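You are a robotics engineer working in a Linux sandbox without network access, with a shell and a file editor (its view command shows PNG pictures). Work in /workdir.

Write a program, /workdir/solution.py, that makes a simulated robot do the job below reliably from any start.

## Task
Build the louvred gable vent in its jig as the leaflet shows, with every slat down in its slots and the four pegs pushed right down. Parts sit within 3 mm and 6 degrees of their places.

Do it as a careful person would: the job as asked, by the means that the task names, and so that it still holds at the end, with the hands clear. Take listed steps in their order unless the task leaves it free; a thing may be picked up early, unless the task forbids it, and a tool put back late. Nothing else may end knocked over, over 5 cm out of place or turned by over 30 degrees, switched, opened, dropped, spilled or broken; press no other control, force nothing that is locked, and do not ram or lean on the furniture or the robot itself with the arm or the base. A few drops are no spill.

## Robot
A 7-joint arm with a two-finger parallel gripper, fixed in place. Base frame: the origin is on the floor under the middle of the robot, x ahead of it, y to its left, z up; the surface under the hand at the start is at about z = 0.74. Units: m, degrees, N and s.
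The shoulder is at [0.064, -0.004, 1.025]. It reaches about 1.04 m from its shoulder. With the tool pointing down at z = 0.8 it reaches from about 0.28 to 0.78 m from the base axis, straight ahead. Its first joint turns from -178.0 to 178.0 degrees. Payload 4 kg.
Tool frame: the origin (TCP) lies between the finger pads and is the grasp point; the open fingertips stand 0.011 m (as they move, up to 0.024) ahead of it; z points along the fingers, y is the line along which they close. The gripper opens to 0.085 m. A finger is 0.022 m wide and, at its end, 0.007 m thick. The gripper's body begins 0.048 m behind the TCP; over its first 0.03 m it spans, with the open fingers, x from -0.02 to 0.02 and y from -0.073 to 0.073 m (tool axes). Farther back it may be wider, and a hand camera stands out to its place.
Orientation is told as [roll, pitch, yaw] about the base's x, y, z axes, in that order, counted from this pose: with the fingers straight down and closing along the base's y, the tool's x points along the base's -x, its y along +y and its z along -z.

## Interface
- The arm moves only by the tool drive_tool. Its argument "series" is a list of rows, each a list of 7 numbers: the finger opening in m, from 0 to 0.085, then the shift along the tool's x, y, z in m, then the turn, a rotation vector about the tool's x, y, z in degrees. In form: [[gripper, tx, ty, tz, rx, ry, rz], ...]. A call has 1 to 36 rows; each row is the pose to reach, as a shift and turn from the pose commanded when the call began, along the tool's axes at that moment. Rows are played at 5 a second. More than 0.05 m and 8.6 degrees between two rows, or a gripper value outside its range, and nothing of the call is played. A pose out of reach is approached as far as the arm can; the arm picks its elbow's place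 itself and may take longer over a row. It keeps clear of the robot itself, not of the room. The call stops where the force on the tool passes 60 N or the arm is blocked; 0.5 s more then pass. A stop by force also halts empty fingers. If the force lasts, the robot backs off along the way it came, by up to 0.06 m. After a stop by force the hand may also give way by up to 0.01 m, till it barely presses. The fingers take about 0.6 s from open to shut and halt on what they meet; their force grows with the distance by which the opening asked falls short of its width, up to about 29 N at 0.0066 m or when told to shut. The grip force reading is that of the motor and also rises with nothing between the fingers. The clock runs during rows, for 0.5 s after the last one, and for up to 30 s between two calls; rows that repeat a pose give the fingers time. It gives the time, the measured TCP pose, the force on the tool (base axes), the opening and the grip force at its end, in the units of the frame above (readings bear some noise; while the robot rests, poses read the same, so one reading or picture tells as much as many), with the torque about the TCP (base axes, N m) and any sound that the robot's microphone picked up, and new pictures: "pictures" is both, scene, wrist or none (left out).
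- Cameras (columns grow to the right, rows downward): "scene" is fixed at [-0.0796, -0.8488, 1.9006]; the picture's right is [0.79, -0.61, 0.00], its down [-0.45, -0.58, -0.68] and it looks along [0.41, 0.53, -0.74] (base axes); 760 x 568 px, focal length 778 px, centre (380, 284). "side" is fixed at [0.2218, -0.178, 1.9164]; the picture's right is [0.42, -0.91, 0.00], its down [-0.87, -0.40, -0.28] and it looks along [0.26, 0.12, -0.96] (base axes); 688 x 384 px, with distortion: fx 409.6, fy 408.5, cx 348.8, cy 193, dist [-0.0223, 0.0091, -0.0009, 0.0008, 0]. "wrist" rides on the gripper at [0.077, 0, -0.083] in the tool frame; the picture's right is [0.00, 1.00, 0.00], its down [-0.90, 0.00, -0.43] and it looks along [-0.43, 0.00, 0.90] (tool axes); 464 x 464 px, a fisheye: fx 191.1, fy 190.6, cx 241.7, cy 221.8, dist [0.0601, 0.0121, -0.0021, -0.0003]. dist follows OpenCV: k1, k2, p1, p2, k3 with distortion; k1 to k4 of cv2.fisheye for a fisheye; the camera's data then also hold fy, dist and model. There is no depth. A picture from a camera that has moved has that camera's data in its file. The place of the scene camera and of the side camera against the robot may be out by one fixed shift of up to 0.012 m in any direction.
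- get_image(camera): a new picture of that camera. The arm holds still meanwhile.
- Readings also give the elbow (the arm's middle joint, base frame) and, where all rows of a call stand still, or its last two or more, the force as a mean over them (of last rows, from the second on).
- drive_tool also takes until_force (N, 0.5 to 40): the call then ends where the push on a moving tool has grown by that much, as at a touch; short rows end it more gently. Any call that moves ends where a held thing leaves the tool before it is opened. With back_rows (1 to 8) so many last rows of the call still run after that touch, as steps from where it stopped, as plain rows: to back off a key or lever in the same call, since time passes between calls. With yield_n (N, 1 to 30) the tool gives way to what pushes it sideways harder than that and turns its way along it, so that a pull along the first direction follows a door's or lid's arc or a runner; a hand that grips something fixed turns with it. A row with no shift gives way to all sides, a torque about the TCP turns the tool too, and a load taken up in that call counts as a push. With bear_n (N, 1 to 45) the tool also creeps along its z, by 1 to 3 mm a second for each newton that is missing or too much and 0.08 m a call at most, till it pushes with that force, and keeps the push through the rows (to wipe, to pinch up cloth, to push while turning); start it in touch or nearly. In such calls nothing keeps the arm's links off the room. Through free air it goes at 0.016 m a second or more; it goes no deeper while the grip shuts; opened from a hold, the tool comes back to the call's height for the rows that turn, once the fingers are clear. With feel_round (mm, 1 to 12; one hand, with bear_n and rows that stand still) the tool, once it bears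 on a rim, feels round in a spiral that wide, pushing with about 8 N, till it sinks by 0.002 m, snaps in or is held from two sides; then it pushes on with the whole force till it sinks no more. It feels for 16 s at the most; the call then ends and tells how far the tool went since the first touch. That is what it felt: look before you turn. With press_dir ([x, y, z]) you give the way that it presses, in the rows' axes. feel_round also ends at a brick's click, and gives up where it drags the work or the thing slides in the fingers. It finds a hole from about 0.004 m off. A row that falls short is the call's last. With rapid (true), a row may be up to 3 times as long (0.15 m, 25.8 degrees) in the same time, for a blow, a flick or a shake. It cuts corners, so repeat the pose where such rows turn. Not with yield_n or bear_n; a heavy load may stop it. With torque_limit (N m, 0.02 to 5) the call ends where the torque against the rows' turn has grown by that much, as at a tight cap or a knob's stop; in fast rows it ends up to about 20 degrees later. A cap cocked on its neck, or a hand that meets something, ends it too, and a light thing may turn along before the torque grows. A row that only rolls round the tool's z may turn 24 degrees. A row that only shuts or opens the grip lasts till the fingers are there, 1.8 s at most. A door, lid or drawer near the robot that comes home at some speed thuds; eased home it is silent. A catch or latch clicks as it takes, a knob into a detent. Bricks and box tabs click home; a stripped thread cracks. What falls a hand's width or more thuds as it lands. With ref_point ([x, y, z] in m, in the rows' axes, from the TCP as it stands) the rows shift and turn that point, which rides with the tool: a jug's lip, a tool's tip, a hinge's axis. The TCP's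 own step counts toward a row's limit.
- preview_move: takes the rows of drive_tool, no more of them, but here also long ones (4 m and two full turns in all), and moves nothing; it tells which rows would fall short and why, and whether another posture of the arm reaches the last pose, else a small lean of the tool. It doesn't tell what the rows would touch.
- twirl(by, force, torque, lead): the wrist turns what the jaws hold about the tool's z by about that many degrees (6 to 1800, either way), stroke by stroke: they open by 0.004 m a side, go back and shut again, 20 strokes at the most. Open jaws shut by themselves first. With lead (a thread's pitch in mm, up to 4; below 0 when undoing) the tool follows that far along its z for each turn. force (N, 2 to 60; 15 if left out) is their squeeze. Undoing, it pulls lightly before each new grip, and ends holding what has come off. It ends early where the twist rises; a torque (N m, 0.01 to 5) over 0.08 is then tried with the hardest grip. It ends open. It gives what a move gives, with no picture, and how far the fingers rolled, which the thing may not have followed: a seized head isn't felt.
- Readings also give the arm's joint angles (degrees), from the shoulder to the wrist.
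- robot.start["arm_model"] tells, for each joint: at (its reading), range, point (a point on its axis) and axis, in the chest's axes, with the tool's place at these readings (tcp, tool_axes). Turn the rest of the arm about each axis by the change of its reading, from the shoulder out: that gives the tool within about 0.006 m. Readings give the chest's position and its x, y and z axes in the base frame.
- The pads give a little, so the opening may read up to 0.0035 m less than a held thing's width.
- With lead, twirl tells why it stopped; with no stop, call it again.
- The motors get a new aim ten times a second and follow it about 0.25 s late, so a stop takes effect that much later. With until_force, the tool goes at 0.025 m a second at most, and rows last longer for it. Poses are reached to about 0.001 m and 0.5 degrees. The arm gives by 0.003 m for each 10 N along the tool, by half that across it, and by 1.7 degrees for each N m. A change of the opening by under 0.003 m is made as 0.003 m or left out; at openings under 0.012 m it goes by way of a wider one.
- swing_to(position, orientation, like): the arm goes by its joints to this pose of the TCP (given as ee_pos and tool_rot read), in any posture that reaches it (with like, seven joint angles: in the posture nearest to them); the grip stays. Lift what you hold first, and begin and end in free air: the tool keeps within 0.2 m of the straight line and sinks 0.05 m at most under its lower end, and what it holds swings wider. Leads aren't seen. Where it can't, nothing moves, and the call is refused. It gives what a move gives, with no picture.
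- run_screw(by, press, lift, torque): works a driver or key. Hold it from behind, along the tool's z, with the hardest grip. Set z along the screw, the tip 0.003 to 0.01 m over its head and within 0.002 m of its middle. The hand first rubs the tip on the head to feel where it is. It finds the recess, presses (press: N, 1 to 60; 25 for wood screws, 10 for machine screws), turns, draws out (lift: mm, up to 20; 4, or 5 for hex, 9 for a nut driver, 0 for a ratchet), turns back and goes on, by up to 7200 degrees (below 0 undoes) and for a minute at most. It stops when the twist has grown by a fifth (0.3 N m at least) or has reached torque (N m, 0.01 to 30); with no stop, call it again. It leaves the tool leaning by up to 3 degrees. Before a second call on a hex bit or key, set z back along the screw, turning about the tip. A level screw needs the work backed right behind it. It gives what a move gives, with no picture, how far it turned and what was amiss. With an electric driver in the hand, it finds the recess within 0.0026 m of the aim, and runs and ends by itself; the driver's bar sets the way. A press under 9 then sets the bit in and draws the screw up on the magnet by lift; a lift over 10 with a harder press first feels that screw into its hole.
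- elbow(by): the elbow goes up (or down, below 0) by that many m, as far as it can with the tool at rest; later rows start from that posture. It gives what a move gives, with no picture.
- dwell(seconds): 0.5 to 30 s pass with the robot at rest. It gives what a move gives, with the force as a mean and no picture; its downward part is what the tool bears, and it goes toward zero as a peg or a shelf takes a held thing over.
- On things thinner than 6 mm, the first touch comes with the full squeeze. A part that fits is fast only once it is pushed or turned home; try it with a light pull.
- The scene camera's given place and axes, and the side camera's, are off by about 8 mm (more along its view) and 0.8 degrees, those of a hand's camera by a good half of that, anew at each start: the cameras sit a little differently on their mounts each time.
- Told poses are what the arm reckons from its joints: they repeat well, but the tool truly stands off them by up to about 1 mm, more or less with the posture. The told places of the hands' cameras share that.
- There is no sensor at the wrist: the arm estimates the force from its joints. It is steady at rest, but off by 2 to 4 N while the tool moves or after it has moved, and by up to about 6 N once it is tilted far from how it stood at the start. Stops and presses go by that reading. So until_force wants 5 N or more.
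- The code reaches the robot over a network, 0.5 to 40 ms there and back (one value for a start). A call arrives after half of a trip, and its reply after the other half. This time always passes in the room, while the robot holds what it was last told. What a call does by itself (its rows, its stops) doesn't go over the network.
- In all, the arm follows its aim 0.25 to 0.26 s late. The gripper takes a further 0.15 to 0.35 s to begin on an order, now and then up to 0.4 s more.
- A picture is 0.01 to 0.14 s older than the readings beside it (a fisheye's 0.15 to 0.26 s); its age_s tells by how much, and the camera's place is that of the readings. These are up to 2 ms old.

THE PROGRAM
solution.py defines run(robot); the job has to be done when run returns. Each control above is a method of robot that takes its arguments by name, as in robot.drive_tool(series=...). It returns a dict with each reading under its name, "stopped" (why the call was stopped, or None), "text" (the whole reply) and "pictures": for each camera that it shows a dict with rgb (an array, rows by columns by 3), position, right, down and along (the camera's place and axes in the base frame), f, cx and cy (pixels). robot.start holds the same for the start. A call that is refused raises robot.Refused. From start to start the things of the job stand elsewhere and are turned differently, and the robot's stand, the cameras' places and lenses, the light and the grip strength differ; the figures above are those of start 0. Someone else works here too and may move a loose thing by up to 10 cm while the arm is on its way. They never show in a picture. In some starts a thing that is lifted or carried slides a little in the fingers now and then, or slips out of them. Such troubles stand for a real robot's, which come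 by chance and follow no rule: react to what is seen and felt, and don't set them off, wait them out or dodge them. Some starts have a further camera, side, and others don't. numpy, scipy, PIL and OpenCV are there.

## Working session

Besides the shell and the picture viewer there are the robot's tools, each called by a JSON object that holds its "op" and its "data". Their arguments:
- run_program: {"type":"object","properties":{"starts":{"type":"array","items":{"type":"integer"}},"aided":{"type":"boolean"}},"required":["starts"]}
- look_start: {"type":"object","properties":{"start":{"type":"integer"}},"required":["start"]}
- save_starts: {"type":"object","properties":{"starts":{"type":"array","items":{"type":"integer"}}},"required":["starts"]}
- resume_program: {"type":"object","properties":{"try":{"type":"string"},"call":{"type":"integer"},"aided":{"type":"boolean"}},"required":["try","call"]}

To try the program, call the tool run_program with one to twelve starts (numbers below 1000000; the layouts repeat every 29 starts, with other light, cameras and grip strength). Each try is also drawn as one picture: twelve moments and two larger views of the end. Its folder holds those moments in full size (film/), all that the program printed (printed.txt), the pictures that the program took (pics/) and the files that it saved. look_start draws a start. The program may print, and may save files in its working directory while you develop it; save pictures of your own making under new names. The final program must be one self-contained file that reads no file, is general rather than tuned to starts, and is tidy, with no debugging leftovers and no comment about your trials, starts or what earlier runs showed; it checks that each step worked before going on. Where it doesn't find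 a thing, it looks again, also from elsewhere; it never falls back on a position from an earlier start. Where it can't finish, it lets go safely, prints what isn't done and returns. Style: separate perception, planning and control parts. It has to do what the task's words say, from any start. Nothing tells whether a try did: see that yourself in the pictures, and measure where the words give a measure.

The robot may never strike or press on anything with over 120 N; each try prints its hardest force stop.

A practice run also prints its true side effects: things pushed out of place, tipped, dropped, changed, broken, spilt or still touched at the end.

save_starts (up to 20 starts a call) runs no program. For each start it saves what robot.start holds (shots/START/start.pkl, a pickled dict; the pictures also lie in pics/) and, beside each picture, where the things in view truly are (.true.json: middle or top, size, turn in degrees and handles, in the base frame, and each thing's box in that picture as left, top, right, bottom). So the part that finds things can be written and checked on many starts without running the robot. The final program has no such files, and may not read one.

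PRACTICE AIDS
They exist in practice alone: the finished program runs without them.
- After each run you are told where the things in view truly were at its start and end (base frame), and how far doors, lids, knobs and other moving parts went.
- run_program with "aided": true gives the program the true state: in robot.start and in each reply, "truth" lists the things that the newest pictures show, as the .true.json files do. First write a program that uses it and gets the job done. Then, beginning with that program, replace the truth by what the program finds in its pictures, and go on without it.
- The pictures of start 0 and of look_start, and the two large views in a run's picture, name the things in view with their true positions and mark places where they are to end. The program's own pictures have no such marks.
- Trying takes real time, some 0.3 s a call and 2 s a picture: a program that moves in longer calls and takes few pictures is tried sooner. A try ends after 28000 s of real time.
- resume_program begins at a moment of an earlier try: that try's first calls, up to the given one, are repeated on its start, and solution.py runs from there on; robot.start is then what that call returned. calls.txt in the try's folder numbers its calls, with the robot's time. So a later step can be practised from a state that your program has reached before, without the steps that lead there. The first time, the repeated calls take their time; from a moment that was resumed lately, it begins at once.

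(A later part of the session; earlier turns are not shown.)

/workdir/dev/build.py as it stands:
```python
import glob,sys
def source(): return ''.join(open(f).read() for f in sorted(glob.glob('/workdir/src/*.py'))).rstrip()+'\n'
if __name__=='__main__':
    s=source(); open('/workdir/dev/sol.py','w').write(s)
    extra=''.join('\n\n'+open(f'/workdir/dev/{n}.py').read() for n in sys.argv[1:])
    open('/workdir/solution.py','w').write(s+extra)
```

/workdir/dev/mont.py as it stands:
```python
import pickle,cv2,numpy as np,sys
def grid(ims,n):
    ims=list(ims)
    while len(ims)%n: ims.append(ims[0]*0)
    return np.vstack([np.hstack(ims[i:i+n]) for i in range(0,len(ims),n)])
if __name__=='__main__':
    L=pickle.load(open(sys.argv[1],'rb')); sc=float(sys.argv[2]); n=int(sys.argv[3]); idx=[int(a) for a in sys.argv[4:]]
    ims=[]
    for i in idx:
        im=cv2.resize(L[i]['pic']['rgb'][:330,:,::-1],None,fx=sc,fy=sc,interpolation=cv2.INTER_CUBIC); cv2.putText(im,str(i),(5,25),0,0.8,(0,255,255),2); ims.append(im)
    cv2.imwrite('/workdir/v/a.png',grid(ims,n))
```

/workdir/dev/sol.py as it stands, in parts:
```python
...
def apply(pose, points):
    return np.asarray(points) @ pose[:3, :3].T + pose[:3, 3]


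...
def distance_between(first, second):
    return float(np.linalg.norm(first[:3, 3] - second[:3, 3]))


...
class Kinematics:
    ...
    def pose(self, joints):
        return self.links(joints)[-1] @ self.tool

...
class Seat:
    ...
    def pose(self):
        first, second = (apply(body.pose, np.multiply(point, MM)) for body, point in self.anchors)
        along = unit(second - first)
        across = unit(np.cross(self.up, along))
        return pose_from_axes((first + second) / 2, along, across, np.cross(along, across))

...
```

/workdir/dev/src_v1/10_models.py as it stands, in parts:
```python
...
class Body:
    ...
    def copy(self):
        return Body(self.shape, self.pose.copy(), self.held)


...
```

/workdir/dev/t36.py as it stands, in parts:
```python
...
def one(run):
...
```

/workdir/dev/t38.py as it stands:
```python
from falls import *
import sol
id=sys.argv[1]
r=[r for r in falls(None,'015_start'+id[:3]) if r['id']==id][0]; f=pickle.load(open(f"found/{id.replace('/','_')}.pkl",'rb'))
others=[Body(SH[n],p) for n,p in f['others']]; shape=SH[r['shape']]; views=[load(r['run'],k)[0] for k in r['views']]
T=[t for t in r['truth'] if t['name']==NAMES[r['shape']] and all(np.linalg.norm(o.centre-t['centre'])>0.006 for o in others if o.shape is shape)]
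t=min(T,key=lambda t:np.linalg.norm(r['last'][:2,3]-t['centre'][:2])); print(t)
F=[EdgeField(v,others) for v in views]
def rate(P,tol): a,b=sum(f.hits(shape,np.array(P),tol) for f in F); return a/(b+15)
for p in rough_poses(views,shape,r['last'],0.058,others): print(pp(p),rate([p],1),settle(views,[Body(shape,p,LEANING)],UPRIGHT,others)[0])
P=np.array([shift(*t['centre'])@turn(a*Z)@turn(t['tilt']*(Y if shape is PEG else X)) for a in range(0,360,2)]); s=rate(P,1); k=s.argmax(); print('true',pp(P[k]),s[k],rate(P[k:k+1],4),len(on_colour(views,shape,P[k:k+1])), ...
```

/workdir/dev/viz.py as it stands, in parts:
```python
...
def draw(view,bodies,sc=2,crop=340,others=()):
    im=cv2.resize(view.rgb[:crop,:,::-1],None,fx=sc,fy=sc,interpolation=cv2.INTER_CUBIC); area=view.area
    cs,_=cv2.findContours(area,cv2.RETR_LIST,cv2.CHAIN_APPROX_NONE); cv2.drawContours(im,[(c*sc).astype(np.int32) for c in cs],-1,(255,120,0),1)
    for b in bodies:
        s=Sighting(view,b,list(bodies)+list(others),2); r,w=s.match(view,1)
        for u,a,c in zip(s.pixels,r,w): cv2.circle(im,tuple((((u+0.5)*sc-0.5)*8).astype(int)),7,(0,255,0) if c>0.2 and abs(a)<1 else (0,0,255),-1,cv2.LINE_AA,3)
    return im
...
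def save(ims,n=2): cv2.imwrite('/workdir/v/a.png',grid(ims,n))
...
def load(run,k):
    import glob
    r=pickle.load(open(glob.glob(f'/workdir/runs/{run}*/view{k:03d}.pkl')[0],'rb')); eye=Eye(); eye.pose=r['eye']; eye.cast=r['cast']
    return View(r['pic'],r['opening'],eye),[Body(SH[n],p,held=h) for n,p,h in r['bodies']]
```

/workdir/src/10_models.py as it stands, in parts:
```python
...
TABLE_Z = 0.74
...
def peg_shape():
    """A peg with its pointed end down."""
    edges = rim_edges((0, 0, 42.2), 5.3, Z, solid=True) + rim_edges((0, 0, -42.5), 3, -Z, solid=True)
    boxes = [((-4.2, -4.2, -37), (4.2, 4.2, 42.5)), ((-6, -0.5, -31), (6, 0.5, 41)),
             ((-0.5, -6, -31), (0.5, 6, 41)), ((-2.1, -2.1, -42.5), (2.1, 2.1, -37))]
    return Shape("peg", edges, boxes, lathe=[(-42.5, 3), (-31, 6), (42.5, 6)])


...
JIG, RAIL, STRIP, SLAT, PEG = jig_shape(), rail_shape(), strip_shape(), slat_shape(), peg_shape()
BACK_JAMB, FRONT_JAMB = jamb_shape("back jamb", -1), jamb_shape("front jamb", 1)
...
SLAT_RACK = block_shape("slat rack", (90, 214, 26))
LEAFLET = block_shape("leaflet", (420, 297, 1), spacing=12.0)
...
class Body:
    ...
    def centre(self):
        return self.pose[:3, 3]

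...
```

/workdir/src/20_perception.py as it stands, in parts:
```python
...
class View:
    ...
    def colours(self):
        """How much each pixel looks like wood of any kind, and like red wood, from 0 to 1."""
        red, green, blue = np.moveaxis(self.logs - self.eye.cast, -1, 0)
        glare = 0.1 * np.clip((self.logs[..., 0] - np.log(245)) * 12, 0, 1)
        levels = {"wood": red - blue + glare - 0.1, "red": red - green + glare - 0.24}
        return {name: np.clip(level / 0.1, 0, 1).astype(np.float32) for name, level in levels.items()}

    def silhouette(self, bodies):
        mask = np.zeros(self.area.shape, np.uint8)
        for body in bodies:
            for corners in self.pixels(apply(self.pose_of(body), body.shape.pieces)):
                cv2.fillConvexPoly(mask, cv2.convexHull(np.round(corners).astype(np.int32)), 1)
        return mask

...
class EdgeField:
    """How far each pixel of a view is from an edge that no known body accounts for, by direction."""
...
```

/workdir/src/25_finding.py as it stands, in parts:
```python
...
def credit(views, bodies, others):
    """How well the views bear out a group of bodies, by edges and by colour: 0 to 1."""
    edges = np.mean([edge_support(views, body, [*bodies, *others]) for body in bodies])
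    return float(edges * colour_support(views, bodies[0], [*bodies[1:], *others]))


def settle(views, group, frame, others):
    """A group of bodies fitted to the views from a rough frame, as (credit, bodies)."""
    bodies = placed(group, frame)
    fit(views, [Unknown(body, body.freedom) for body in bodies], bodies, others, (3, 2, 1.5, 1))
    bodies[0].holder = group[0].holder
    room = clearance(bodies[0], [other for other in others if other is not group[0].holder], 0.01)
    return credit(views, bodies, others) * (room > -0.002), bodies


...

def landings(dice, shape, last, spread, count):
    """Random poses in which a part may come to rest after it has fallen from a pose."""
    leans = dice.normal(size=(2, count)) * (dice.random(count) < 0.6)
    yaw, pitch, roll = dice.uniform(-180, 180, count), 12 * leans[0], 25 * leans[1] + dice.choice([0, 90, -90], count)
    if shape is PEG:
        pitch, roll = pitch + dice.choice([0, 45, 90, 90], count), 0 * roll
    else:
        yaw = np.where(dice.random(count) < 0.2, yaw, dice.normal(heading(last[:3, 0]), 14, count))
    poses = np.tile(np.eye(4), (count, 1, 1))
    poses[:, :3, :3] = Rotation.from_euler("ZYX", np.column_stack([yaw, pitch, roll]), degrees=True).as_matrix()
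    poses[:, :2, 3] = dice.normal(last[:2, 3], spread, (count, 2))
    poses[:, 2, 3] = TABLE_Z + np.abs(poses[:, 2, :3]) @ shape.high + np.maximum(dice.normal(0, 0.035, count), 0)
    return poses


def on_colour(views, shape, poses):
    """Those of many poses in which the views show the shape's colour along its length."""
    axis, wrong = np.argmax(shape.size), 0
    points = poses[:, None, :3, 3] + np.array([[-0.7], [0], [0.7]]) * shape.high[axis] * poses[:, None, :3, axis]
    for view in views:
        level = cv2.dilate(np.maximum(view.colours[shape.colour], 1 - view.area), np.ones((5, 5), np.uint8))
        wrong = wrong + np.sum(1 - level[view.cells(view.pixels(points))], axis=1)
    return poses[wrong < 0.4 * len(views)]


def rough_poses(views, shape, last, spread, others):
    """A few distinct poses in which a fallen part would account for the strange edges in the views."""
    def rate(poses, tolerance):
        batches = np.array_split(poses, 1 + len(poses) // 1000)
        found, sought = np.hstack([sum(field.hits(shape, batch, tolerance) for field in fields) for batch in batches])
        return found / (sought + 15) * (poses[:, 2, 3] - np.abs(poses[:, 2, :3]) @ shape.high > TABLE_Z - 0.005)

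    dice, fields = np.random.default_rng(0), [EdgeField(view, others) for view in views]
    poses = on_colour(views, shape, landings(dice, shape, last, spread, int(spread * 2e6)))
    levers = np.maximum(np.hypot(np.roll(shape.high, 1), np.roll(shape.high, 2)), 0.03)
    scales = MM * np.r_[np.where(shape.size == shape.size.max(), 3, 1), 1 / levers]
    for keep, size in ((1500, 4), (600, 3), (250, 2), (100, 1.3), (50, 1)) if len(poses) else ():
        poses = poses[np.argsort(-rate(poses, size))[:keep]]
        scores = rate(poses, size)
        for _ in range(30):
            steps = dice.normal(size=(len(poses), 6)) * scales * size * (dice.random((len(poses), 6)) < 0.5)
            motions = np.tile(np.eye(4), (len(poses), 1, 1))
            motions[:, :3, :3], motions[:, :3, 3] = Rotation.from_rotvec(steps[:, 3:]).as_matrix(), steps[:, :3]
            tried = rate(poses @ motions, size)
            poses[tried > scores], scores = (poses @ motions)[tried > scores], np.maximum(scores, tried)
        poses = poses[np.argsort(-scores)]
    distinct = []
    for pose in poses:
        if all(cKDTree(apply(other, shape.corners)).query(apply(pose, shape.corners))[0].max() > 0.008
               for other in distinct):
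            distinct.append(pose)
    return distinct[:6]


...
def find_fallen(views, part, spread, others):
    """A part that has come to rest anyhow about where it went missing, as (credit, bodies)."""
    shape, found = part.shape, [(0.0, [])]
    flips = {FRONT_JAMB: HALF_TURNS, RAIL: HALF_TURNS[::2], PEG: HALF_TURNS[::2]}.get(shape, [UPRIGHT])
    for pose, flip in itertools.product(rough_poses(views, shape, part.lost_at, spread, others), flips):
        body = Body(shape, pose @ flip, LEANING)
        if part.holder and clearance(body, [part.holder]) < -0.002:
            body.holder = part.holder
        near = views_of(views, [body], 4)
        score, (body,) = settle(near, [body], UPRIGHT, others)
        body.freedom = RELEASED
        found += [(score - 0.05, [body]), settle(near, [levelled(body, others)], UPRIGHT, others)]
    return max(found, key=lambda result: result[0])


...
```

```bash
cd /workdir/dev; python3 - <<'E'
p='/workdir/src/25_finding.py'; s=open(p).read()
s=s.replace("return credit(views, bodies, others) * (room > -0.002), bodies","return credit(views, bodies, others) * np.interp(room, (-0.005, -0.002), (0, 1)), bodies")
s=s.replace('''def landings(dice, shape, last, spread, count):
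    """Random poses in which a part may come to rest after it has fallen from a pose."""
''','''class Relief:
    """A map of how high the table and some bodies reach about a place."""

    def __init__(self, bodies, middle):
        self.middle, heights = middle[:2], np.full((600, 600), TABLE_Z, np.float32)
        pieces = [piece for body in bodies for piece in apply(body.pose, body.shape.pieces)]
        for piece in sorted(pieces, key=lambda corners: corners[:, 2].max()):
            cv2.fillConvexPoly(heights, cv2.convexHull(self.cells(piece)), piece[:, 2].max())
        self.heights = cv2.erode(heights, np.ones((5, 5), np.uint8)).T

    def cells(self, points):
        return np.clip(np.round((points[..., :2] - self.middle) / 0.002) + 300, 0, 599).astype(np.int32)

    def room(self, shape, poses):
        """How far above the relief a shape is, in each of many poses."""
        spans = [np.linspace(-half, half, 7 if half == shape.high.max() else 2) for half in shape.high - 0.002]
        points = np.array(list(itertools.product(*spans))) @ poses[:, :3, :3].transpose(0, 2, 1) + poses[:, None, :3, 3]
        return np.min(points[..., 2] - 0.002 - self.heights[tuple(self.cells(points).T)].T, axis=1)


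def landings(dice, shape, last, spread, count):
    """Random poses in which a part may come to rest after it has fallen from a pose."""
''')
s=s.replace("np.maximum(dice.normal(0, 0.035, count), 0)","np.maximum(dice.normal(0, 0.03, count), 0)")
s=s.replace('''def rough_poses(views, shape, last, spread, others):''','''def rough_poses(views, part, spread, others):''')
s=s.replace('''        return found / (sought + 15) * (poses[:, 2, 3] - np.abs(poses[:, 2, :3]) @ shape.high > TABLE_Z - 0.005)

    dice, fields = np.random.default_rng(0), [EdgeField(view, others) for view in views]
    poses = on_colour(views, shape, landings(dice, shape, last, spread, int(spread * 2e6)))
''','''        return found / (sought + 15) * np.interp(relief.room(shape, poses), (-0.008, -0.001), (0, 1))

    shape, dice, fields = part.shape, np.random.default_rng(0), [EdgeField(view, others) for view in views]
    relief = Relief([body for body in others if body is not part.holder and body.shape is not LEAFLET], part.lost_at[:3, 3])
    poses = landings(dice, shape, part.lost_at, spread, int(spread * 2e6))
    poses[:, 2, 3] -= np.minimum(relief.room(shape, poses), 0)
    poses = on_colour(views, shape, poses)
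''')
s=s.replace("rough_poses(views, shape, part.lost_at, spread, others)","rough_poses(views, part, spread, others)")
s=s.replace("return distinct[:6]","return distinct[:8]")
s=s.replace("((1500, 4), (600, 3), (250, 2), (100, 1.3), (50, 1))","((1500, 4), (600, 3), (300, 2), (200, 1.5))")
open(p,'w').write(s)
E
python3 build.py; sed -i "s/rough_poses(views,shape,r\['last'\],0.058,others)/rough_poses(views,part,0.058,others)/; s/^F=/part=Body(shape,r['origin']); part.lost_at=r['last']; part.holder=next((o for o in others if o.shape is {SLAT:SLAT_RACK,PEG:PEG_BLOCK}.get(shape)),None)\nF=/" t38.py
for i in 102/060 101/062 108/067 101/032 102/032; do python3 t38.py $i; done
```

```text
{'name': 'tall peg', 'centre': [0.462, -0.097, 0.758], 'size': [0.012, 0.012, 0.085], 'yaw': -88.0, 'tilt': 90, 'foot_top_z': [0.749, 0.767]}
[461.9 -94.6 754.1 h42.90 t84.72] [0.48] 0.0
[489.0 -160.6 784.6 h-128.31 t95.32] [0.46] 0.41958123592771596
[481.8 -160.3 770.5 h163.97 t83.40] [0.46] 0.51253476469776
[469.6 -156.5 794.7 h-74.62 t53.79] [0.47] 0.39820598400498775
[491.7 -161.7 771.6 h96.32 t79.85] [0.47] 0.37338523970475634
[491.0 -181.1 781.5 h-8.12 t88.66] [0.46] 0.4822151564813313
[458.3 -172.4 784.0 h-50.43 t99.69] [0.43] 0.36649464130812787
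[480.7 -151.1 804.9 h-42.18 t58.53] [0.42] 0.4421456421064907
true [462.0 -97.0 758.0 h4.00 t90.00] 0.3820937233054268 [0.73] 1 [np.float64(0.7744639010372976), np.float64(0.7677993691092927)]
{'name': 'tall peg', 'centre': [0.235, 0.538, 0.746], 'size': [0.012, 0.012, 0.085], 'yaw': -54.0, 'tilt': 90, 'foot_top_z': [0.74, 0.752]}
[325.8 496.9 767.0 h-109.92 t87.56] [0.46] 0.5072065014953001
[333.9 490.6 782.2 h122.66 t61.49] [0.45] 0.4866242039016591
[348.0 573.8 781.8 h-137.20 t90.56] [0.44] 0.433516152164274
[233.1 538.3 746.6 h78.60 t89.28] [0.44] 0.4976213167622411
[365.1 579.9 773.9 h-113.52 t83.60] [0.44] 0.419067826205042
[325.8 496.1 778.4 h72.47 t73.77] [0.42] 0.4847687131940674
[324.8 478.9 776.3 h-1.17 t81.89] [0.43] 0.45482727180524896
[353.3 566.9 782.0 h-101.22 t79.55] [0.42] 0.5174654494896551
true [235.0 538.0 746.0 h38.00 t90.00] 0.3707105863291112 [0.71] 1 [np.float64(0.512895929134167), np.float64(0.5330089619830607)]
{'name': 'tall peg', 'centre': [0.518, 0.468, 0.746], 'size': [0.012, 0.012, 0.085], 'yaw': -135.0, 'tilt': 90, 'foot_top_z': [0.738, 0.754]}
[468.4 320.9 770.2 h20.12 t94.98] [0.5] 0.32583675958917024
[406.4 377.8 765.5 h-74.34 t90.63] [0.49] 0.32927870956212457
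[606.8 481.0 781.2 h150.04 t50.25] [0.48] 0.7869333241807955
[406.5 377.6 764.4 h-122.47 t96.18] [0.48] 0.3013512391942859
[416.6 368.7 766.5 h41.91 t87.48] [0.49] 0.24978645322500417
[464.5 325.7 774.9 h25.02 t88.77] [0.49] 0.42510228061094574
[577.2 491.0 776.6 h88.26 t70.01] [0.48] 0.5577769330638418
[463.8 325.9 773.1 h-104.19 t97.43] [0.48] 0.40767778415731865
true [518.0 468.0 746.0 h140.00 t90.00] 0.24860291090897818 [0.57] 1 [np.float64(0.6474654838236829), np.float64(0.6377149436772293)]
{'name': 'louvre slat', 'centre': [0.254, 0.614, 0.794], 'size': [0.008, 0.144, 0.056], 'yaw': -64.0, 'tilt': 0, 'foot_top_z': [0.766, 0.822]}
[250.3 621.2 795.5 h25.92 t19.03] [0.45] 0.4798525296748901
[249.7 623.0 787.1 h24.02 t15.14] [0.45] 0.0
[254.0 616.6 788.6 h23.11 t5.40] [0.43] 0.0
[252.4 617.6 793.2 h24.62 t8.90] [0.42] 0.5246192092240091
[252.7 630.7 785.1 h20.60 t25.49] [0.42] 0.0
[256.2 610.5 794.9 h25.45 t7.45] [0.4] 0.1880819476189143
[251.6 621.8 789.9 h22.64 t15.02] [0.4] 0.0
[369.7 554.2 766.9 h-44.48 t89.54] [0.4] 0.5538481250275867
true [254.0 614.0 794.0 h26.00 t0.00] 0.3653725808578288 [0.66] 1 [np.float64(0.6656412150178739), np.float64(0.665952805200125)]
{'name': 'louvre slat', 'centre': [0.548, 0.148, 0.79], 'size': [0.008, 0.144, 0.056], 'yaw': -66.0, 'tilt': 37, 'foot_top_z': [0.765, 0.815]}
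[550.5 144.0 780.8 h23.75 t45.15] [0.4] 0.0
[549.9 144.0 782.7 h23.06 t45.84] [0.38] 0.0
[550.0 145.8 791.2 h24.19 t43.04] [0.39] 0.24218127969986392
[549.8 145.4 786.2 h24.88 t49.38] [0.37] 0.24156615573667772
[548.9 142.5 779.4 h24.88 t12.07] [0.38] 0.0
[537.1 162.1 774.5 h26.42 t140.48] [0.36] 0.0
[552.7 116.7 778.0 h24.31 t10.68] [0.4] 0.0
[546.6 148.3 778.5 h25.27 t2.30] [0.37] 0.0
true [548.0 148.0 790.0 h26.00 t37.00] 0.32488630258544016 [0.67] 1 [np.float64(0.2927898470265231), np.float64(0.29554482819990885)]
```

```bash
cd /workdir/dev; cat > t39.py <<'E'
from viz import *
import glob
ims=[]
for d in sorted(glob.glob('/workdir/runs/014_*')+glob.glob('/workdir/runs/015_*')):
    run=d.split('/')[-1]; P=[];R=[];S=[]; best=(0,None)
    for k in range(8,len(glob.glob(d+'/view*.pkl'))):
        v,B=load(run,k); pegs=[b for b in B if b.shape is PEG and not b.held]
        if not pegs: continue
        L=v.logs-v.eye.cast; m=cv2.erode(v.silhouette(pegs)&v.area,np.ones((3,3),np.uint8))>0
        if m.sum()>300: P.append(L[m])
        rack=[b for b in B if b.shape is SLAT_RACK]
        if rack and sum(b.shape is SLAT and b.centre[2]<0.78 and distance_between(b.pose,rack[0].pose)<0.1 for b in B)==0:
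            m=(cv2.erode(v.silhouette(rack)&v.area,np.ones((5,5),np.uint8))>0)&(v.silhouette([b for b in B if b is not rack[0]])==0)
            if m.sum()>best[0]: best=(m.sum(),v,rack)
            if m.sum()>1000: x=L[m]; R.append(x[x[:,1]<np.log(90)])
    def st(x):
        if not x: return ''
        x=np.vstack(x); rg=x[:,0]-x[:,1]; gb=x[:,1]-x[:,2]
        return f'G{np.exp(np.percentile(x[:,1],[10,50,90])).round()} rg{np.percentile(rg,[10,50,90])} gb{np.percentile(gb,[10,50,90])} q{np.percentile(rg-0.7*gb,[10,50,90])}'
    print(run[-3:],'peg',st(P),'\n    rack',st(R))
    if best[0] and len(ims)<6: ims.append(draw(best[1],best[2],sc=1))
save(ims,3)
E
python3 t39.py
```

```text
201 peg G[20. 34. 88.] rg[0.15 0.29 0.39] gb[0.14 0.25 0.39] q[-0.03  0.1   0.21] 
    rack G[14. 42. 49.] rg[0.07 0.18 0.22] gb[0.01 0.14 0.24] q[-0.01  0.07  0.13]
202 peg G[ 30.  58. 118.] rg[0.12 0.27 0.35] gb[0.16 0.23 0.35] q[-0.03  0.1   0.16] 
    rack G[21. 51. 81.] rg[0.13 0.2  0.25] gb[0.14 0.19 0.3 ] q[0.   0.06 0.11]
203 peg G[ 30.  50. 107.] rg[0.16 0.27 0.35] gb[0.11 0.23 0.35] q[-0.    0.12  0.16] 
    rack G[29. 63. 86.] rg[0.12 0.15 0.22] gb[0.05 0.18 0.27] q[0.   0.03 0.1 ]
204 peg G[29. 42. 86.] rg[0.14 0.25 0.35] gb[0.1  0.21 0.38] q[-0.02  0.1   0.17] 
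    rack G[28. 58. 80.] rg[0.09 0.14 0.21] gb[0.05 0.14 0.29] q[-0.02  0.03  0.08]
205 peg G[ 29.  48. 106.] rg[0.17 0.31 0.39] gb[0.17 0.27 0.42] q[-0.03  0.11  0.19] 
    rack G[19. 60. 69.] rg[0.12 0.18 0.26] gb[0.05 0.13 0.28] q[0.01 0.08 0.13]
206 peg G[ 34.  67. 198.] rg[0.15 0.27 0.37] gb[0.19 0.27 0.41] q[-0.03  0.08  0.15] 
    rack G[32. 63. 84.] rg[0.11 0.15 0.26] gb[0.06 0.18 0.27] q[-0.    0.05  0.12]
207 peg G[ 31.  45. 107.] rg[0.13 0.25 0.33] gb[0.1  0.21 0.34] q[-0.02  0.1   0.16] 
    rack G[27. 60. 80.] rg[0.07 0.12 0.17] gb[0.04 0.09 0.24] q[-0.    0.04  0.07]
208 peg G[26. 38. 81.] rg[0.14 0.25 0.32] gb[0.12 0.21 0.34] q[-0.01  0.1   0.16] 
    rack 
209 peg G[24. 47. 82.] rg[0.17 0.3  0.35] gb[0.17 0.24 0.37] q[-0.01  0.11  0.17] 
    rack G[18. 43. 71.] rg[0.1  0.18 0.23] gb[0.06 0.14 0.32] q[-0.02  0.06  0.11]
210 peg G[29. 43. 89.] rg[0.14 0.25 0.35] gb[0.09 0.2  0.35] q[0.01 0.11 0.16] 
    rack G[23. 64. 82.] rg[0.07 0.1  0.15] gb[0.02 0.05 0.18] q[0.01 0.06 0.09]
211 peg G[28. 40. 87.] rg[0.14 0.25 0.34] gb[0.11 0.22 0.36] q[-0.01  0.1   0.15] 
    rack G[27. 55. 82.] rg[0.08 0.14 0.21] gb[0.06 0.17 0.28] q[-0.    0.02  0.06]
212 peg G[ 31.  46. 119.] rg[0.13 0.24 0.35] gb[0.08 0.21 0.35] q[-0.01  0.1   0.16] 
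    rack G[20. 47. 83.] rg[0.03 0.11 0.2 ] gb[0.   0.09 0.27] q[-0.01  0.03  0.07]
100 peg G[31. 46. 97.] rg[0.18 0.3  0.36] gb[0.14 0.24 0.32] q[0.05 0.12 0.17] 
    rack 
101 peg G[24. 33. 55.] rg[0.15 0.27 0.36] gb[0.09 0.21 0.34] q[0.02 0.11 0.2 ] 
    rack 
102 peg G[32. 51. 98.] rg[0.15 0.28 0.36] gb[0.12 0.23 0.37] q[-0.01  0.12  0.17] 
    rack 
103 peg G[ 26.  41. 100.] rg[0.15 0.28 0.35] gb[0.15 0.24 0.32] q[0.   0.11 0.17] 
    rack 
104 peg G[ 36.  47. 100.] rg[0.14 0.25 0.33] gb[0.1  0.21 0.32] q[0.01 0.11 0.16] 
    rack 
105 peg G[25. 36. 93.] rg[0.13 0.28 0.37] gb[0.11 0.22 0.37] q[-0.02  0.11  0.19] 
    rack 
107 peg G[26. 38. 85.] rg[0.16 0.28 0.33] gb[0.12 0.21 0.31] q[0.01 0.12 0.17] 
    rack 
108 peg G[28. 49. 94.] rg[0.15 0.29 0.35] gb[0.14 0.22 0.33] q[0.01 0.12 0.17] 
    rack 
109 peg G[32. 42. 74.] rg[0.14 0.25 0.34] gb[0.08 0.21 0.34] q[0.01 0.11 0.16] 
    rack 
110 peg G[21. 36. 84.] rg[0.17 0.3  0.37] gb[0.14 0.24 0.37] q[0.01 0.12 0.19] 
    rack 
```

View /workdir/v/a.png

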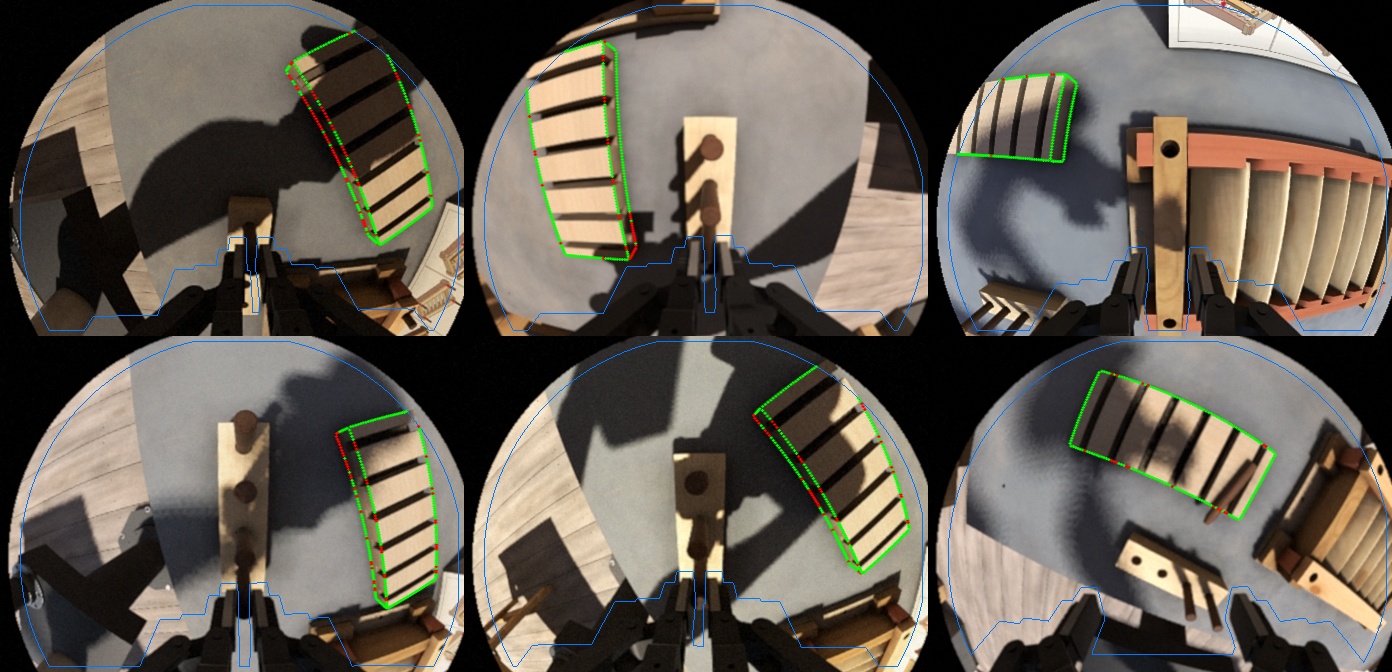

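```bash
cd /workdir/dev; cat > t40.py <<'E'
from viz import *
import glob
def brown(v):
    L=v.logs-v.eye.cast; r,g,b=np.moveaxis(L,-1,0); G=np.exp(g)
    return ((r-g)-0.35*(g-b))*G/np.maximum(G-10,10)
ims=[]
for d in sorted(glob.glob('/workdir/runs/014_*')):
    run=d.split('/')[-1]; P=[];R=[];O=[]
    for k in range(8,len(glob.glob(d+'/view*.pkl')),2):
        v,B=load(run,k); pegs=[b for b in B if b.shape is PEG and not b.held]; q=brown(v); G=np.exp(v.logs[...,1])
        if not pegs: continue
        m=cv2.erode(v.silhouette(pegs)&v.area,np.ones((5,5),np.uint8))>0
        if m.sum()>200: P.append(q[m])
        m=(cv2.dilate(v.silhouette([b for b in B if b.shape in (PEG,FRONT_JAMB,BACK_JAMB)]),np.ones((9,9),np.uint8))==0)&(v.area>0)&(v.silhouette(B)>0)
        R.append(q[m&(G<100)]); O.append(q[m&(G>100)])
    print(run[-3:],'peg',np.percentile(np.concatenate(P),[10,25,50,90]),'dark',np.percentile(np.concatenate(R),[50,75,90,97]),'light',np.percentile(np.concatenate(O),[50,75,90,97]))
for run,k in (('014_start206',-3),('015_start102',62),('015_start101',63),('015_start108',68),('015_start100',49),('015_start104',61)):
    if k<0: k+=len(glob.glob(f'/workdir/runs/{run}/view*.pkl'))
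    v,B=load(run,k); q=np.clip((brown(v)-0.17)/0.08,0,1)*v.area
    ims+=[v.rgb[...,::-1].copy(),np.dstack([(q*255).astype(np.uint8)]*3)]
save(ims,4)
E
python3 t40.py
```

```text
201 peg [0.14 0.23 0.3  0.49] dark [0.16 0.21 0.28 0.38] light [0.04 0.06 0.1  0.16]
202 peg [0.11 0.21 0.26 0.35] dark [0.17 0.22 0.27 0.37] light [0.04 0.05 0.08 0.13]
203 peg [0.15 0.22 0.26 0.34] dark [0.15 0.19 0.22 0.28] light [0.07 0.09 0.12 0.17]
204 peg [0.13 0.21 0.26 0.36] dark [0.12 0.17 0.22 0.31] light [0.04 0.06 0.09 0.14]
205 peg [0.17 0.24 0.3  0.44] dark [0.18 0.23 0.28 0.4 ] light [0.02 0.05 0.08 0.13]
206 peg [0.07 0.17 0.25 0.35] dark [0.13 0.18 0.24 0.31] light [0.06 0.08 0.1  0.15]
207 peg [0.13 0.2  0.26 0.33] dark [0.12 0.17 0.23 0.28] light [0.05 0.06 0.09 0.12]
208 peg [0.15 0.22 0.27 0.38] dark [0.18 0.25 0.51 0.61] light [0.04 0.08 0.38 0.41]
209 peg [0.16 0.24 0.28 0.39] dark [0.16 0.21 0.27 0.41] light [0.03 0.05 0.09 0.14]
210 peg [0.13 0.21 0.26 0.34] dark [0.11 0.16 0.2  0.28] light [0.04 0.06 0.09 0.14]
211 peg [0.16 0.22 0.26 0.34] dark [0.12 0.16 0.2  0.26] light [0.07 0.09 0.12 0.17]
212 peg [0.11 0.19 0.25 0.35] dark [0.11 0.16 0.22 0.28] light [0.06 0.08 0.1  0.15]
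```

View /workdir/v/a.png

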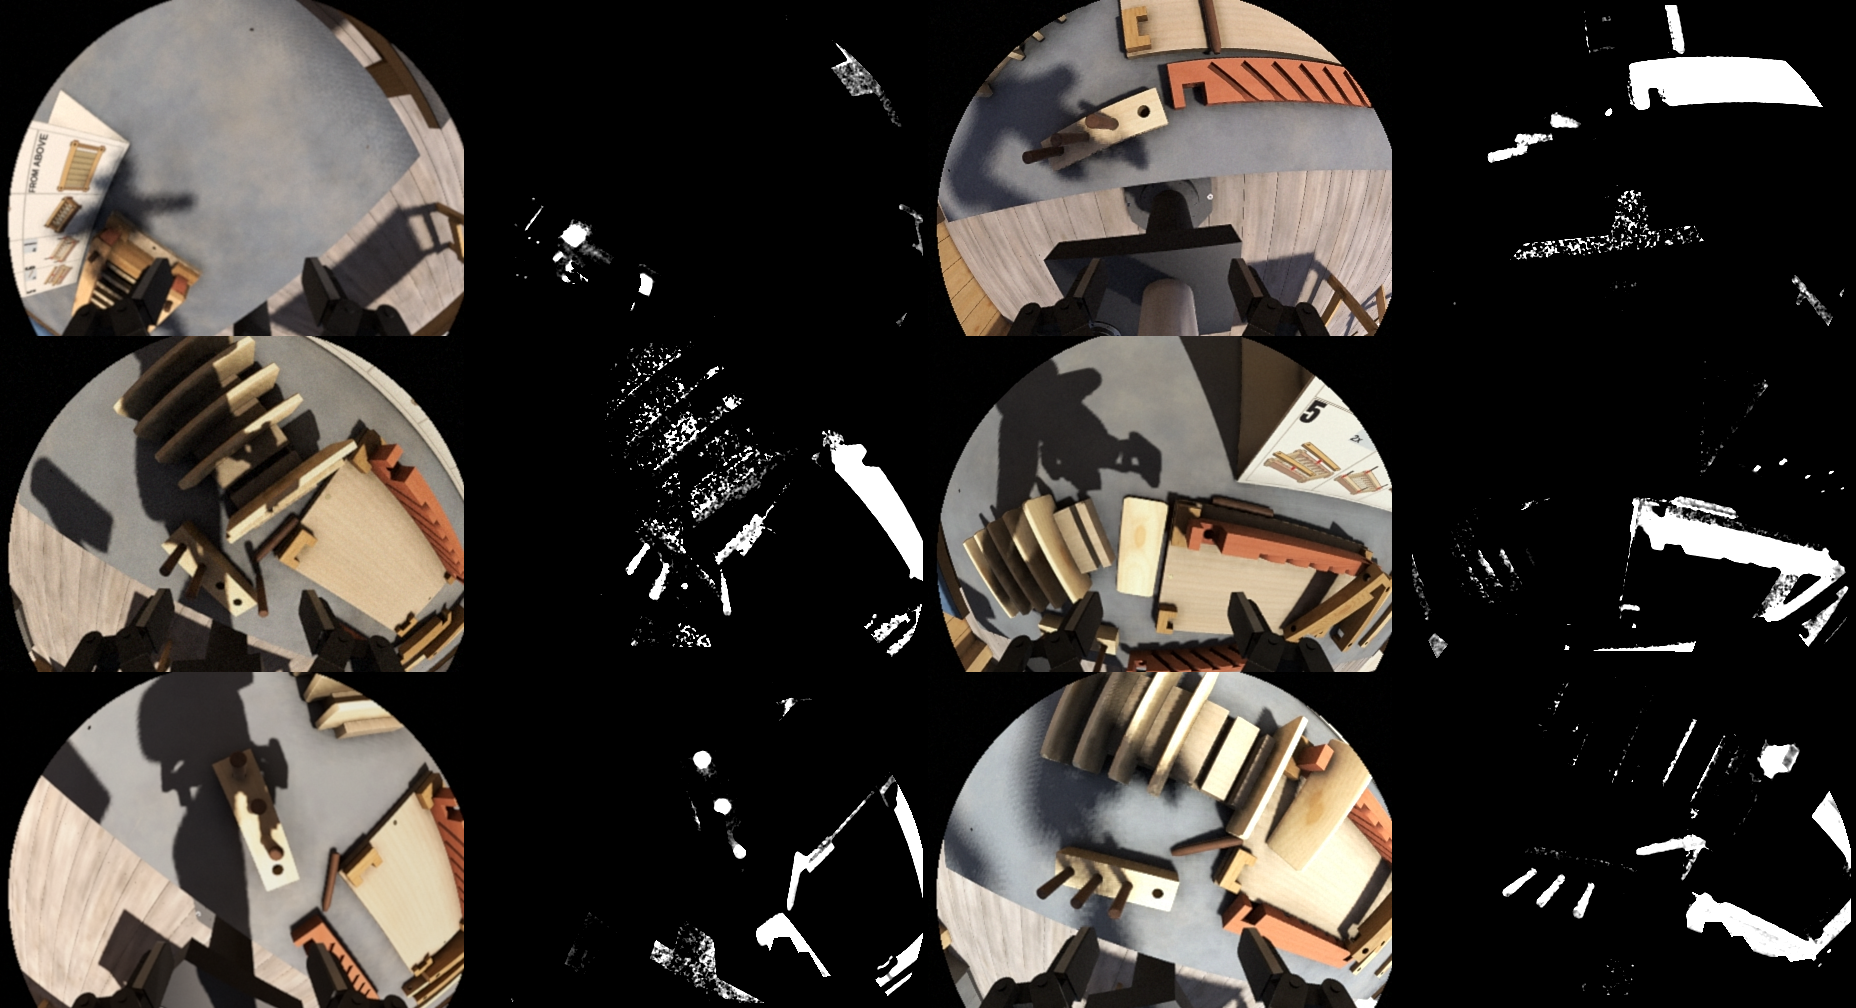

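```bash
cd /workdir/dev; python3 - <<'E'
p='/workdir/src/20_perception.py'; s=open(p).read()
s=s.replace('''        """How much each pixel looks like wood of any kind, and like red wood, from 0 to 1."""''','''        """How much each pixel looks like wood of any kind, like red and like dark brown wood: 0 to 1."""''')
s=s.replace('''        levels = {"wood": red - blue + glare - 0.1, "red": red - green + glare - 0.24}
''','''        hue = (red - 1.35 * green + 0.35 * blue) / np.maximum(1 - 10 * np.exp(-green), 0.5)
        levels = {"wood": red - blue + glare - 0.1, "red": red - green + glare - 0.24,
                  "brown": np.minimum(hue - 0.13, 0.4 * (np.log(160) - green))}
''')
open(p,'w').write(s)
p='/workdir/src/10_models.py'; s=open(p).read()
s=s.replace('lathe=[(-42.5, 3), (-31, 6), (42.5, 6)])','lathe=[(-42.5, 3), (-31, 6), (42.5, 6)], colour="brown")')
open(p,'w').write(s)
p='/workdir/src/25_finding.py'; s=open(p).read()
s=s.replace('''    poses = on_colour(views, shape, poses)
''','')
s=s.replace('''    for keep, size in ((1500, 4), (600, 3), (300, 2), (200, 1.5)) if len(poses) else ():
''','''    for keep, size in (1500, 4), (600, 3), (300, 2), (200, 1.5):
        poses = on_colour(views, shape, poses)
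''')
s=s.replace('''    """Those of many poses in which the views show the shape's colour along its length."""''','''    """Those of many poses in which the views show the shape's colour along its length; at least one."""''')
s=s.replace("return poses[wrong < 0.4 * len(views)]","return poses[wrong <= max(0.4 * len(views), wrong.min())]")
open(p,'w').write(s)
E
python3 build.py; for i in 102/060 101/062 108/067; do python3 t38.py $i; done; OMP_NUM_THREADS=1 python3 t36.py peg
```

```text
{'name': 'tall peg', 'centre': [0.462, -0.097, 0.758], 'size': [0.012, 0.012, 0.085], 'yaw': -88.0, 'tilt': 90, 'foot_top_z': [0.749, 0.767]}
[462.7 -94.4 753.6 h20.21 t97.06] [0.44] 0.0
[467.6 -97.7 767.9 h-90.34 t90.07] [0.43] 0.28492657474039196
[462.2 -94.9 756.9 h-70.90 t88.55] [0.4] 0.15016097862911304
[464.8 -89.9 777.7 h-92.48 t89.33] [0.42] 0.293167366790897
[462.2 -94.1 755.9 h7.09 t105.13] [0.41] 0.0
[468.3 -99.7 763.8 h81.24 t86.60] [0.42] 0.25305956303178045
[462.7 -95.2 761.0 h-130.26 t85.42] [0.4] 0.5866572468189161
[462.0 -98.2 768.7 h131.71 t78.16] [0.41] 0.32009010339701655
true [462.0 -97.0 758.0 h4.00 t90.00] 0.3820937233054268 [0.73] 1 [np.float64(0.6524036806860696), np.float64(0.6382178451818475)]
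{'name': 'tall peg', 'centre': [0.235, 0.538, 0.746], 'size': [0.012, 0.012, 0.085], 'yaw': -54.0, 'tilt': 90, 'foot_top_z': [0.74, 0.752]}
[233.9 538.9 745.6 h132.66 t90.27] [0.46] 0.396161946375929
[233.6 537.5 749.3 h4.63 t84.79] [0.42] 0.38265882359874054
[242.7 545.5 747.3 h-54.36 t88.85] [0.41] 0.3230008706862014
[241.8 543.6 759.7 h-7.76 t78.67] [0.43] 0.3231165102045516
[235.0 538.7 752.8 h-166.05 t100.19] [0.41] 0.3379557540393683
[243.4 546.3 752.6 h-86.21 t82.51] [0.39] 0.2957341306363605
[235.7 537.7 759.8 h-170.89 t82.53] [0.38] 0.30417944655437656
[235.0 537.4 749.5 h141.65 t86.21] [0.38] 0.3104910340083044
true [235.0 538.0 746.0 h38.00 t90.00] 0.3707105863291112 [0.71] 1 [np.float64(0.45014700110626066), np.float64(0.47511971480361803)]
{'name': 'tall peg', 'centre': [0.518, 0.468, 0.746], 'size': [0.012, 0.012, 0.085], 'yaw': -135.0, 'tilt': 90, 'foot_top_z': [0.738, 0.754]}
[529.6 462.8 750.6 h63.92 t94.41] [0.4] 0.20155563622292186
[519.5 472.5 754.0 h146.37 t95.24] [0.39] 0.3709693462109065
[522.0 469.5 749.4 h-118.54 t86.71] [0.39] 0.38858505020716533
[505.5 471.6 761.1 h-8.25 t85.70] [0.4] 0.2576960192424234
[529.5 462.5 750.1 h-126.08 t88.03] [0.39] 0.23296398104391075
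[512.6 467.1 771.9 h87.74 t85.07] [0.38] 0.1884786488590808
[522.6 469.8 753.2 h23.34 t95.67] [0.36] 0.3056052191437429
[506.8 470.8 762.5 h55.85 t92.27] [0.35] 0.3100566514912052
true [518.0 468.0 746.0 h140.00 t90.00] 0.24860291090897818 [0.57] 1 [np.float64(0.5545725739682287), np.float64(0.5503296611336428)]
100/048 peg   c0.50 err 0.3 z6.0 tilt 90/90 L 2s
100/055 peg   c0.53 err 0.7 z50.7 tilt 8/7 RH 2s
101/055 peg   c0.48 err 0.5 z42.5 tilt 0/0 L 2s
101/062 peg   c0.37 err 3.2 z8.1 tilt 94/90 R 3s <<<<
102/060 peg   c0.56 err 0.4 z17.9 tilt 90/90 L 3s
102/067 peg   c0.54 err 0.7 z42.6 tilt 0/0 L 3s
103/048 peg   c0.47 err 0.6 z50.6 tilt 0/0 oH 3s
103/055 peg   c0.42 err 0.7 z74.6 tilt 0/1 L 3s
104/060 peg   c0.58 err 0.9 z11.9 tilt 81/80 R 3s
104/067 peg   c0.45 err 0.7 z42.5 tilt 0/0 L 2s

107/060 peg   c0.50 err 1.3 z42.5 tilt 0/0 L 3s
107/067 peg   c0.46 err 0.7 z42.5 tilt 0/0 L 3s
108/060 peg   c0.57 err 0.7 z61.5 tilt 27/29 RH 3s
108/067 peg   c0.44 err 4.6 z2.7 tilt 96/90 R 3s <<<<
109/054 peg   c0.61 err 1.3 z6.0 tilt 90/90 L 2s
109/061 peg   c0.49 err 1.2 z50.5 tilt 1/1 oH 2s
110/060 peg   c0.52 err 0.5 z18.0 tilt 90/90 L 3s
110/067 peg   c0.31 err 0.6 z50.7 tilt 0/0 oH 3s
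```

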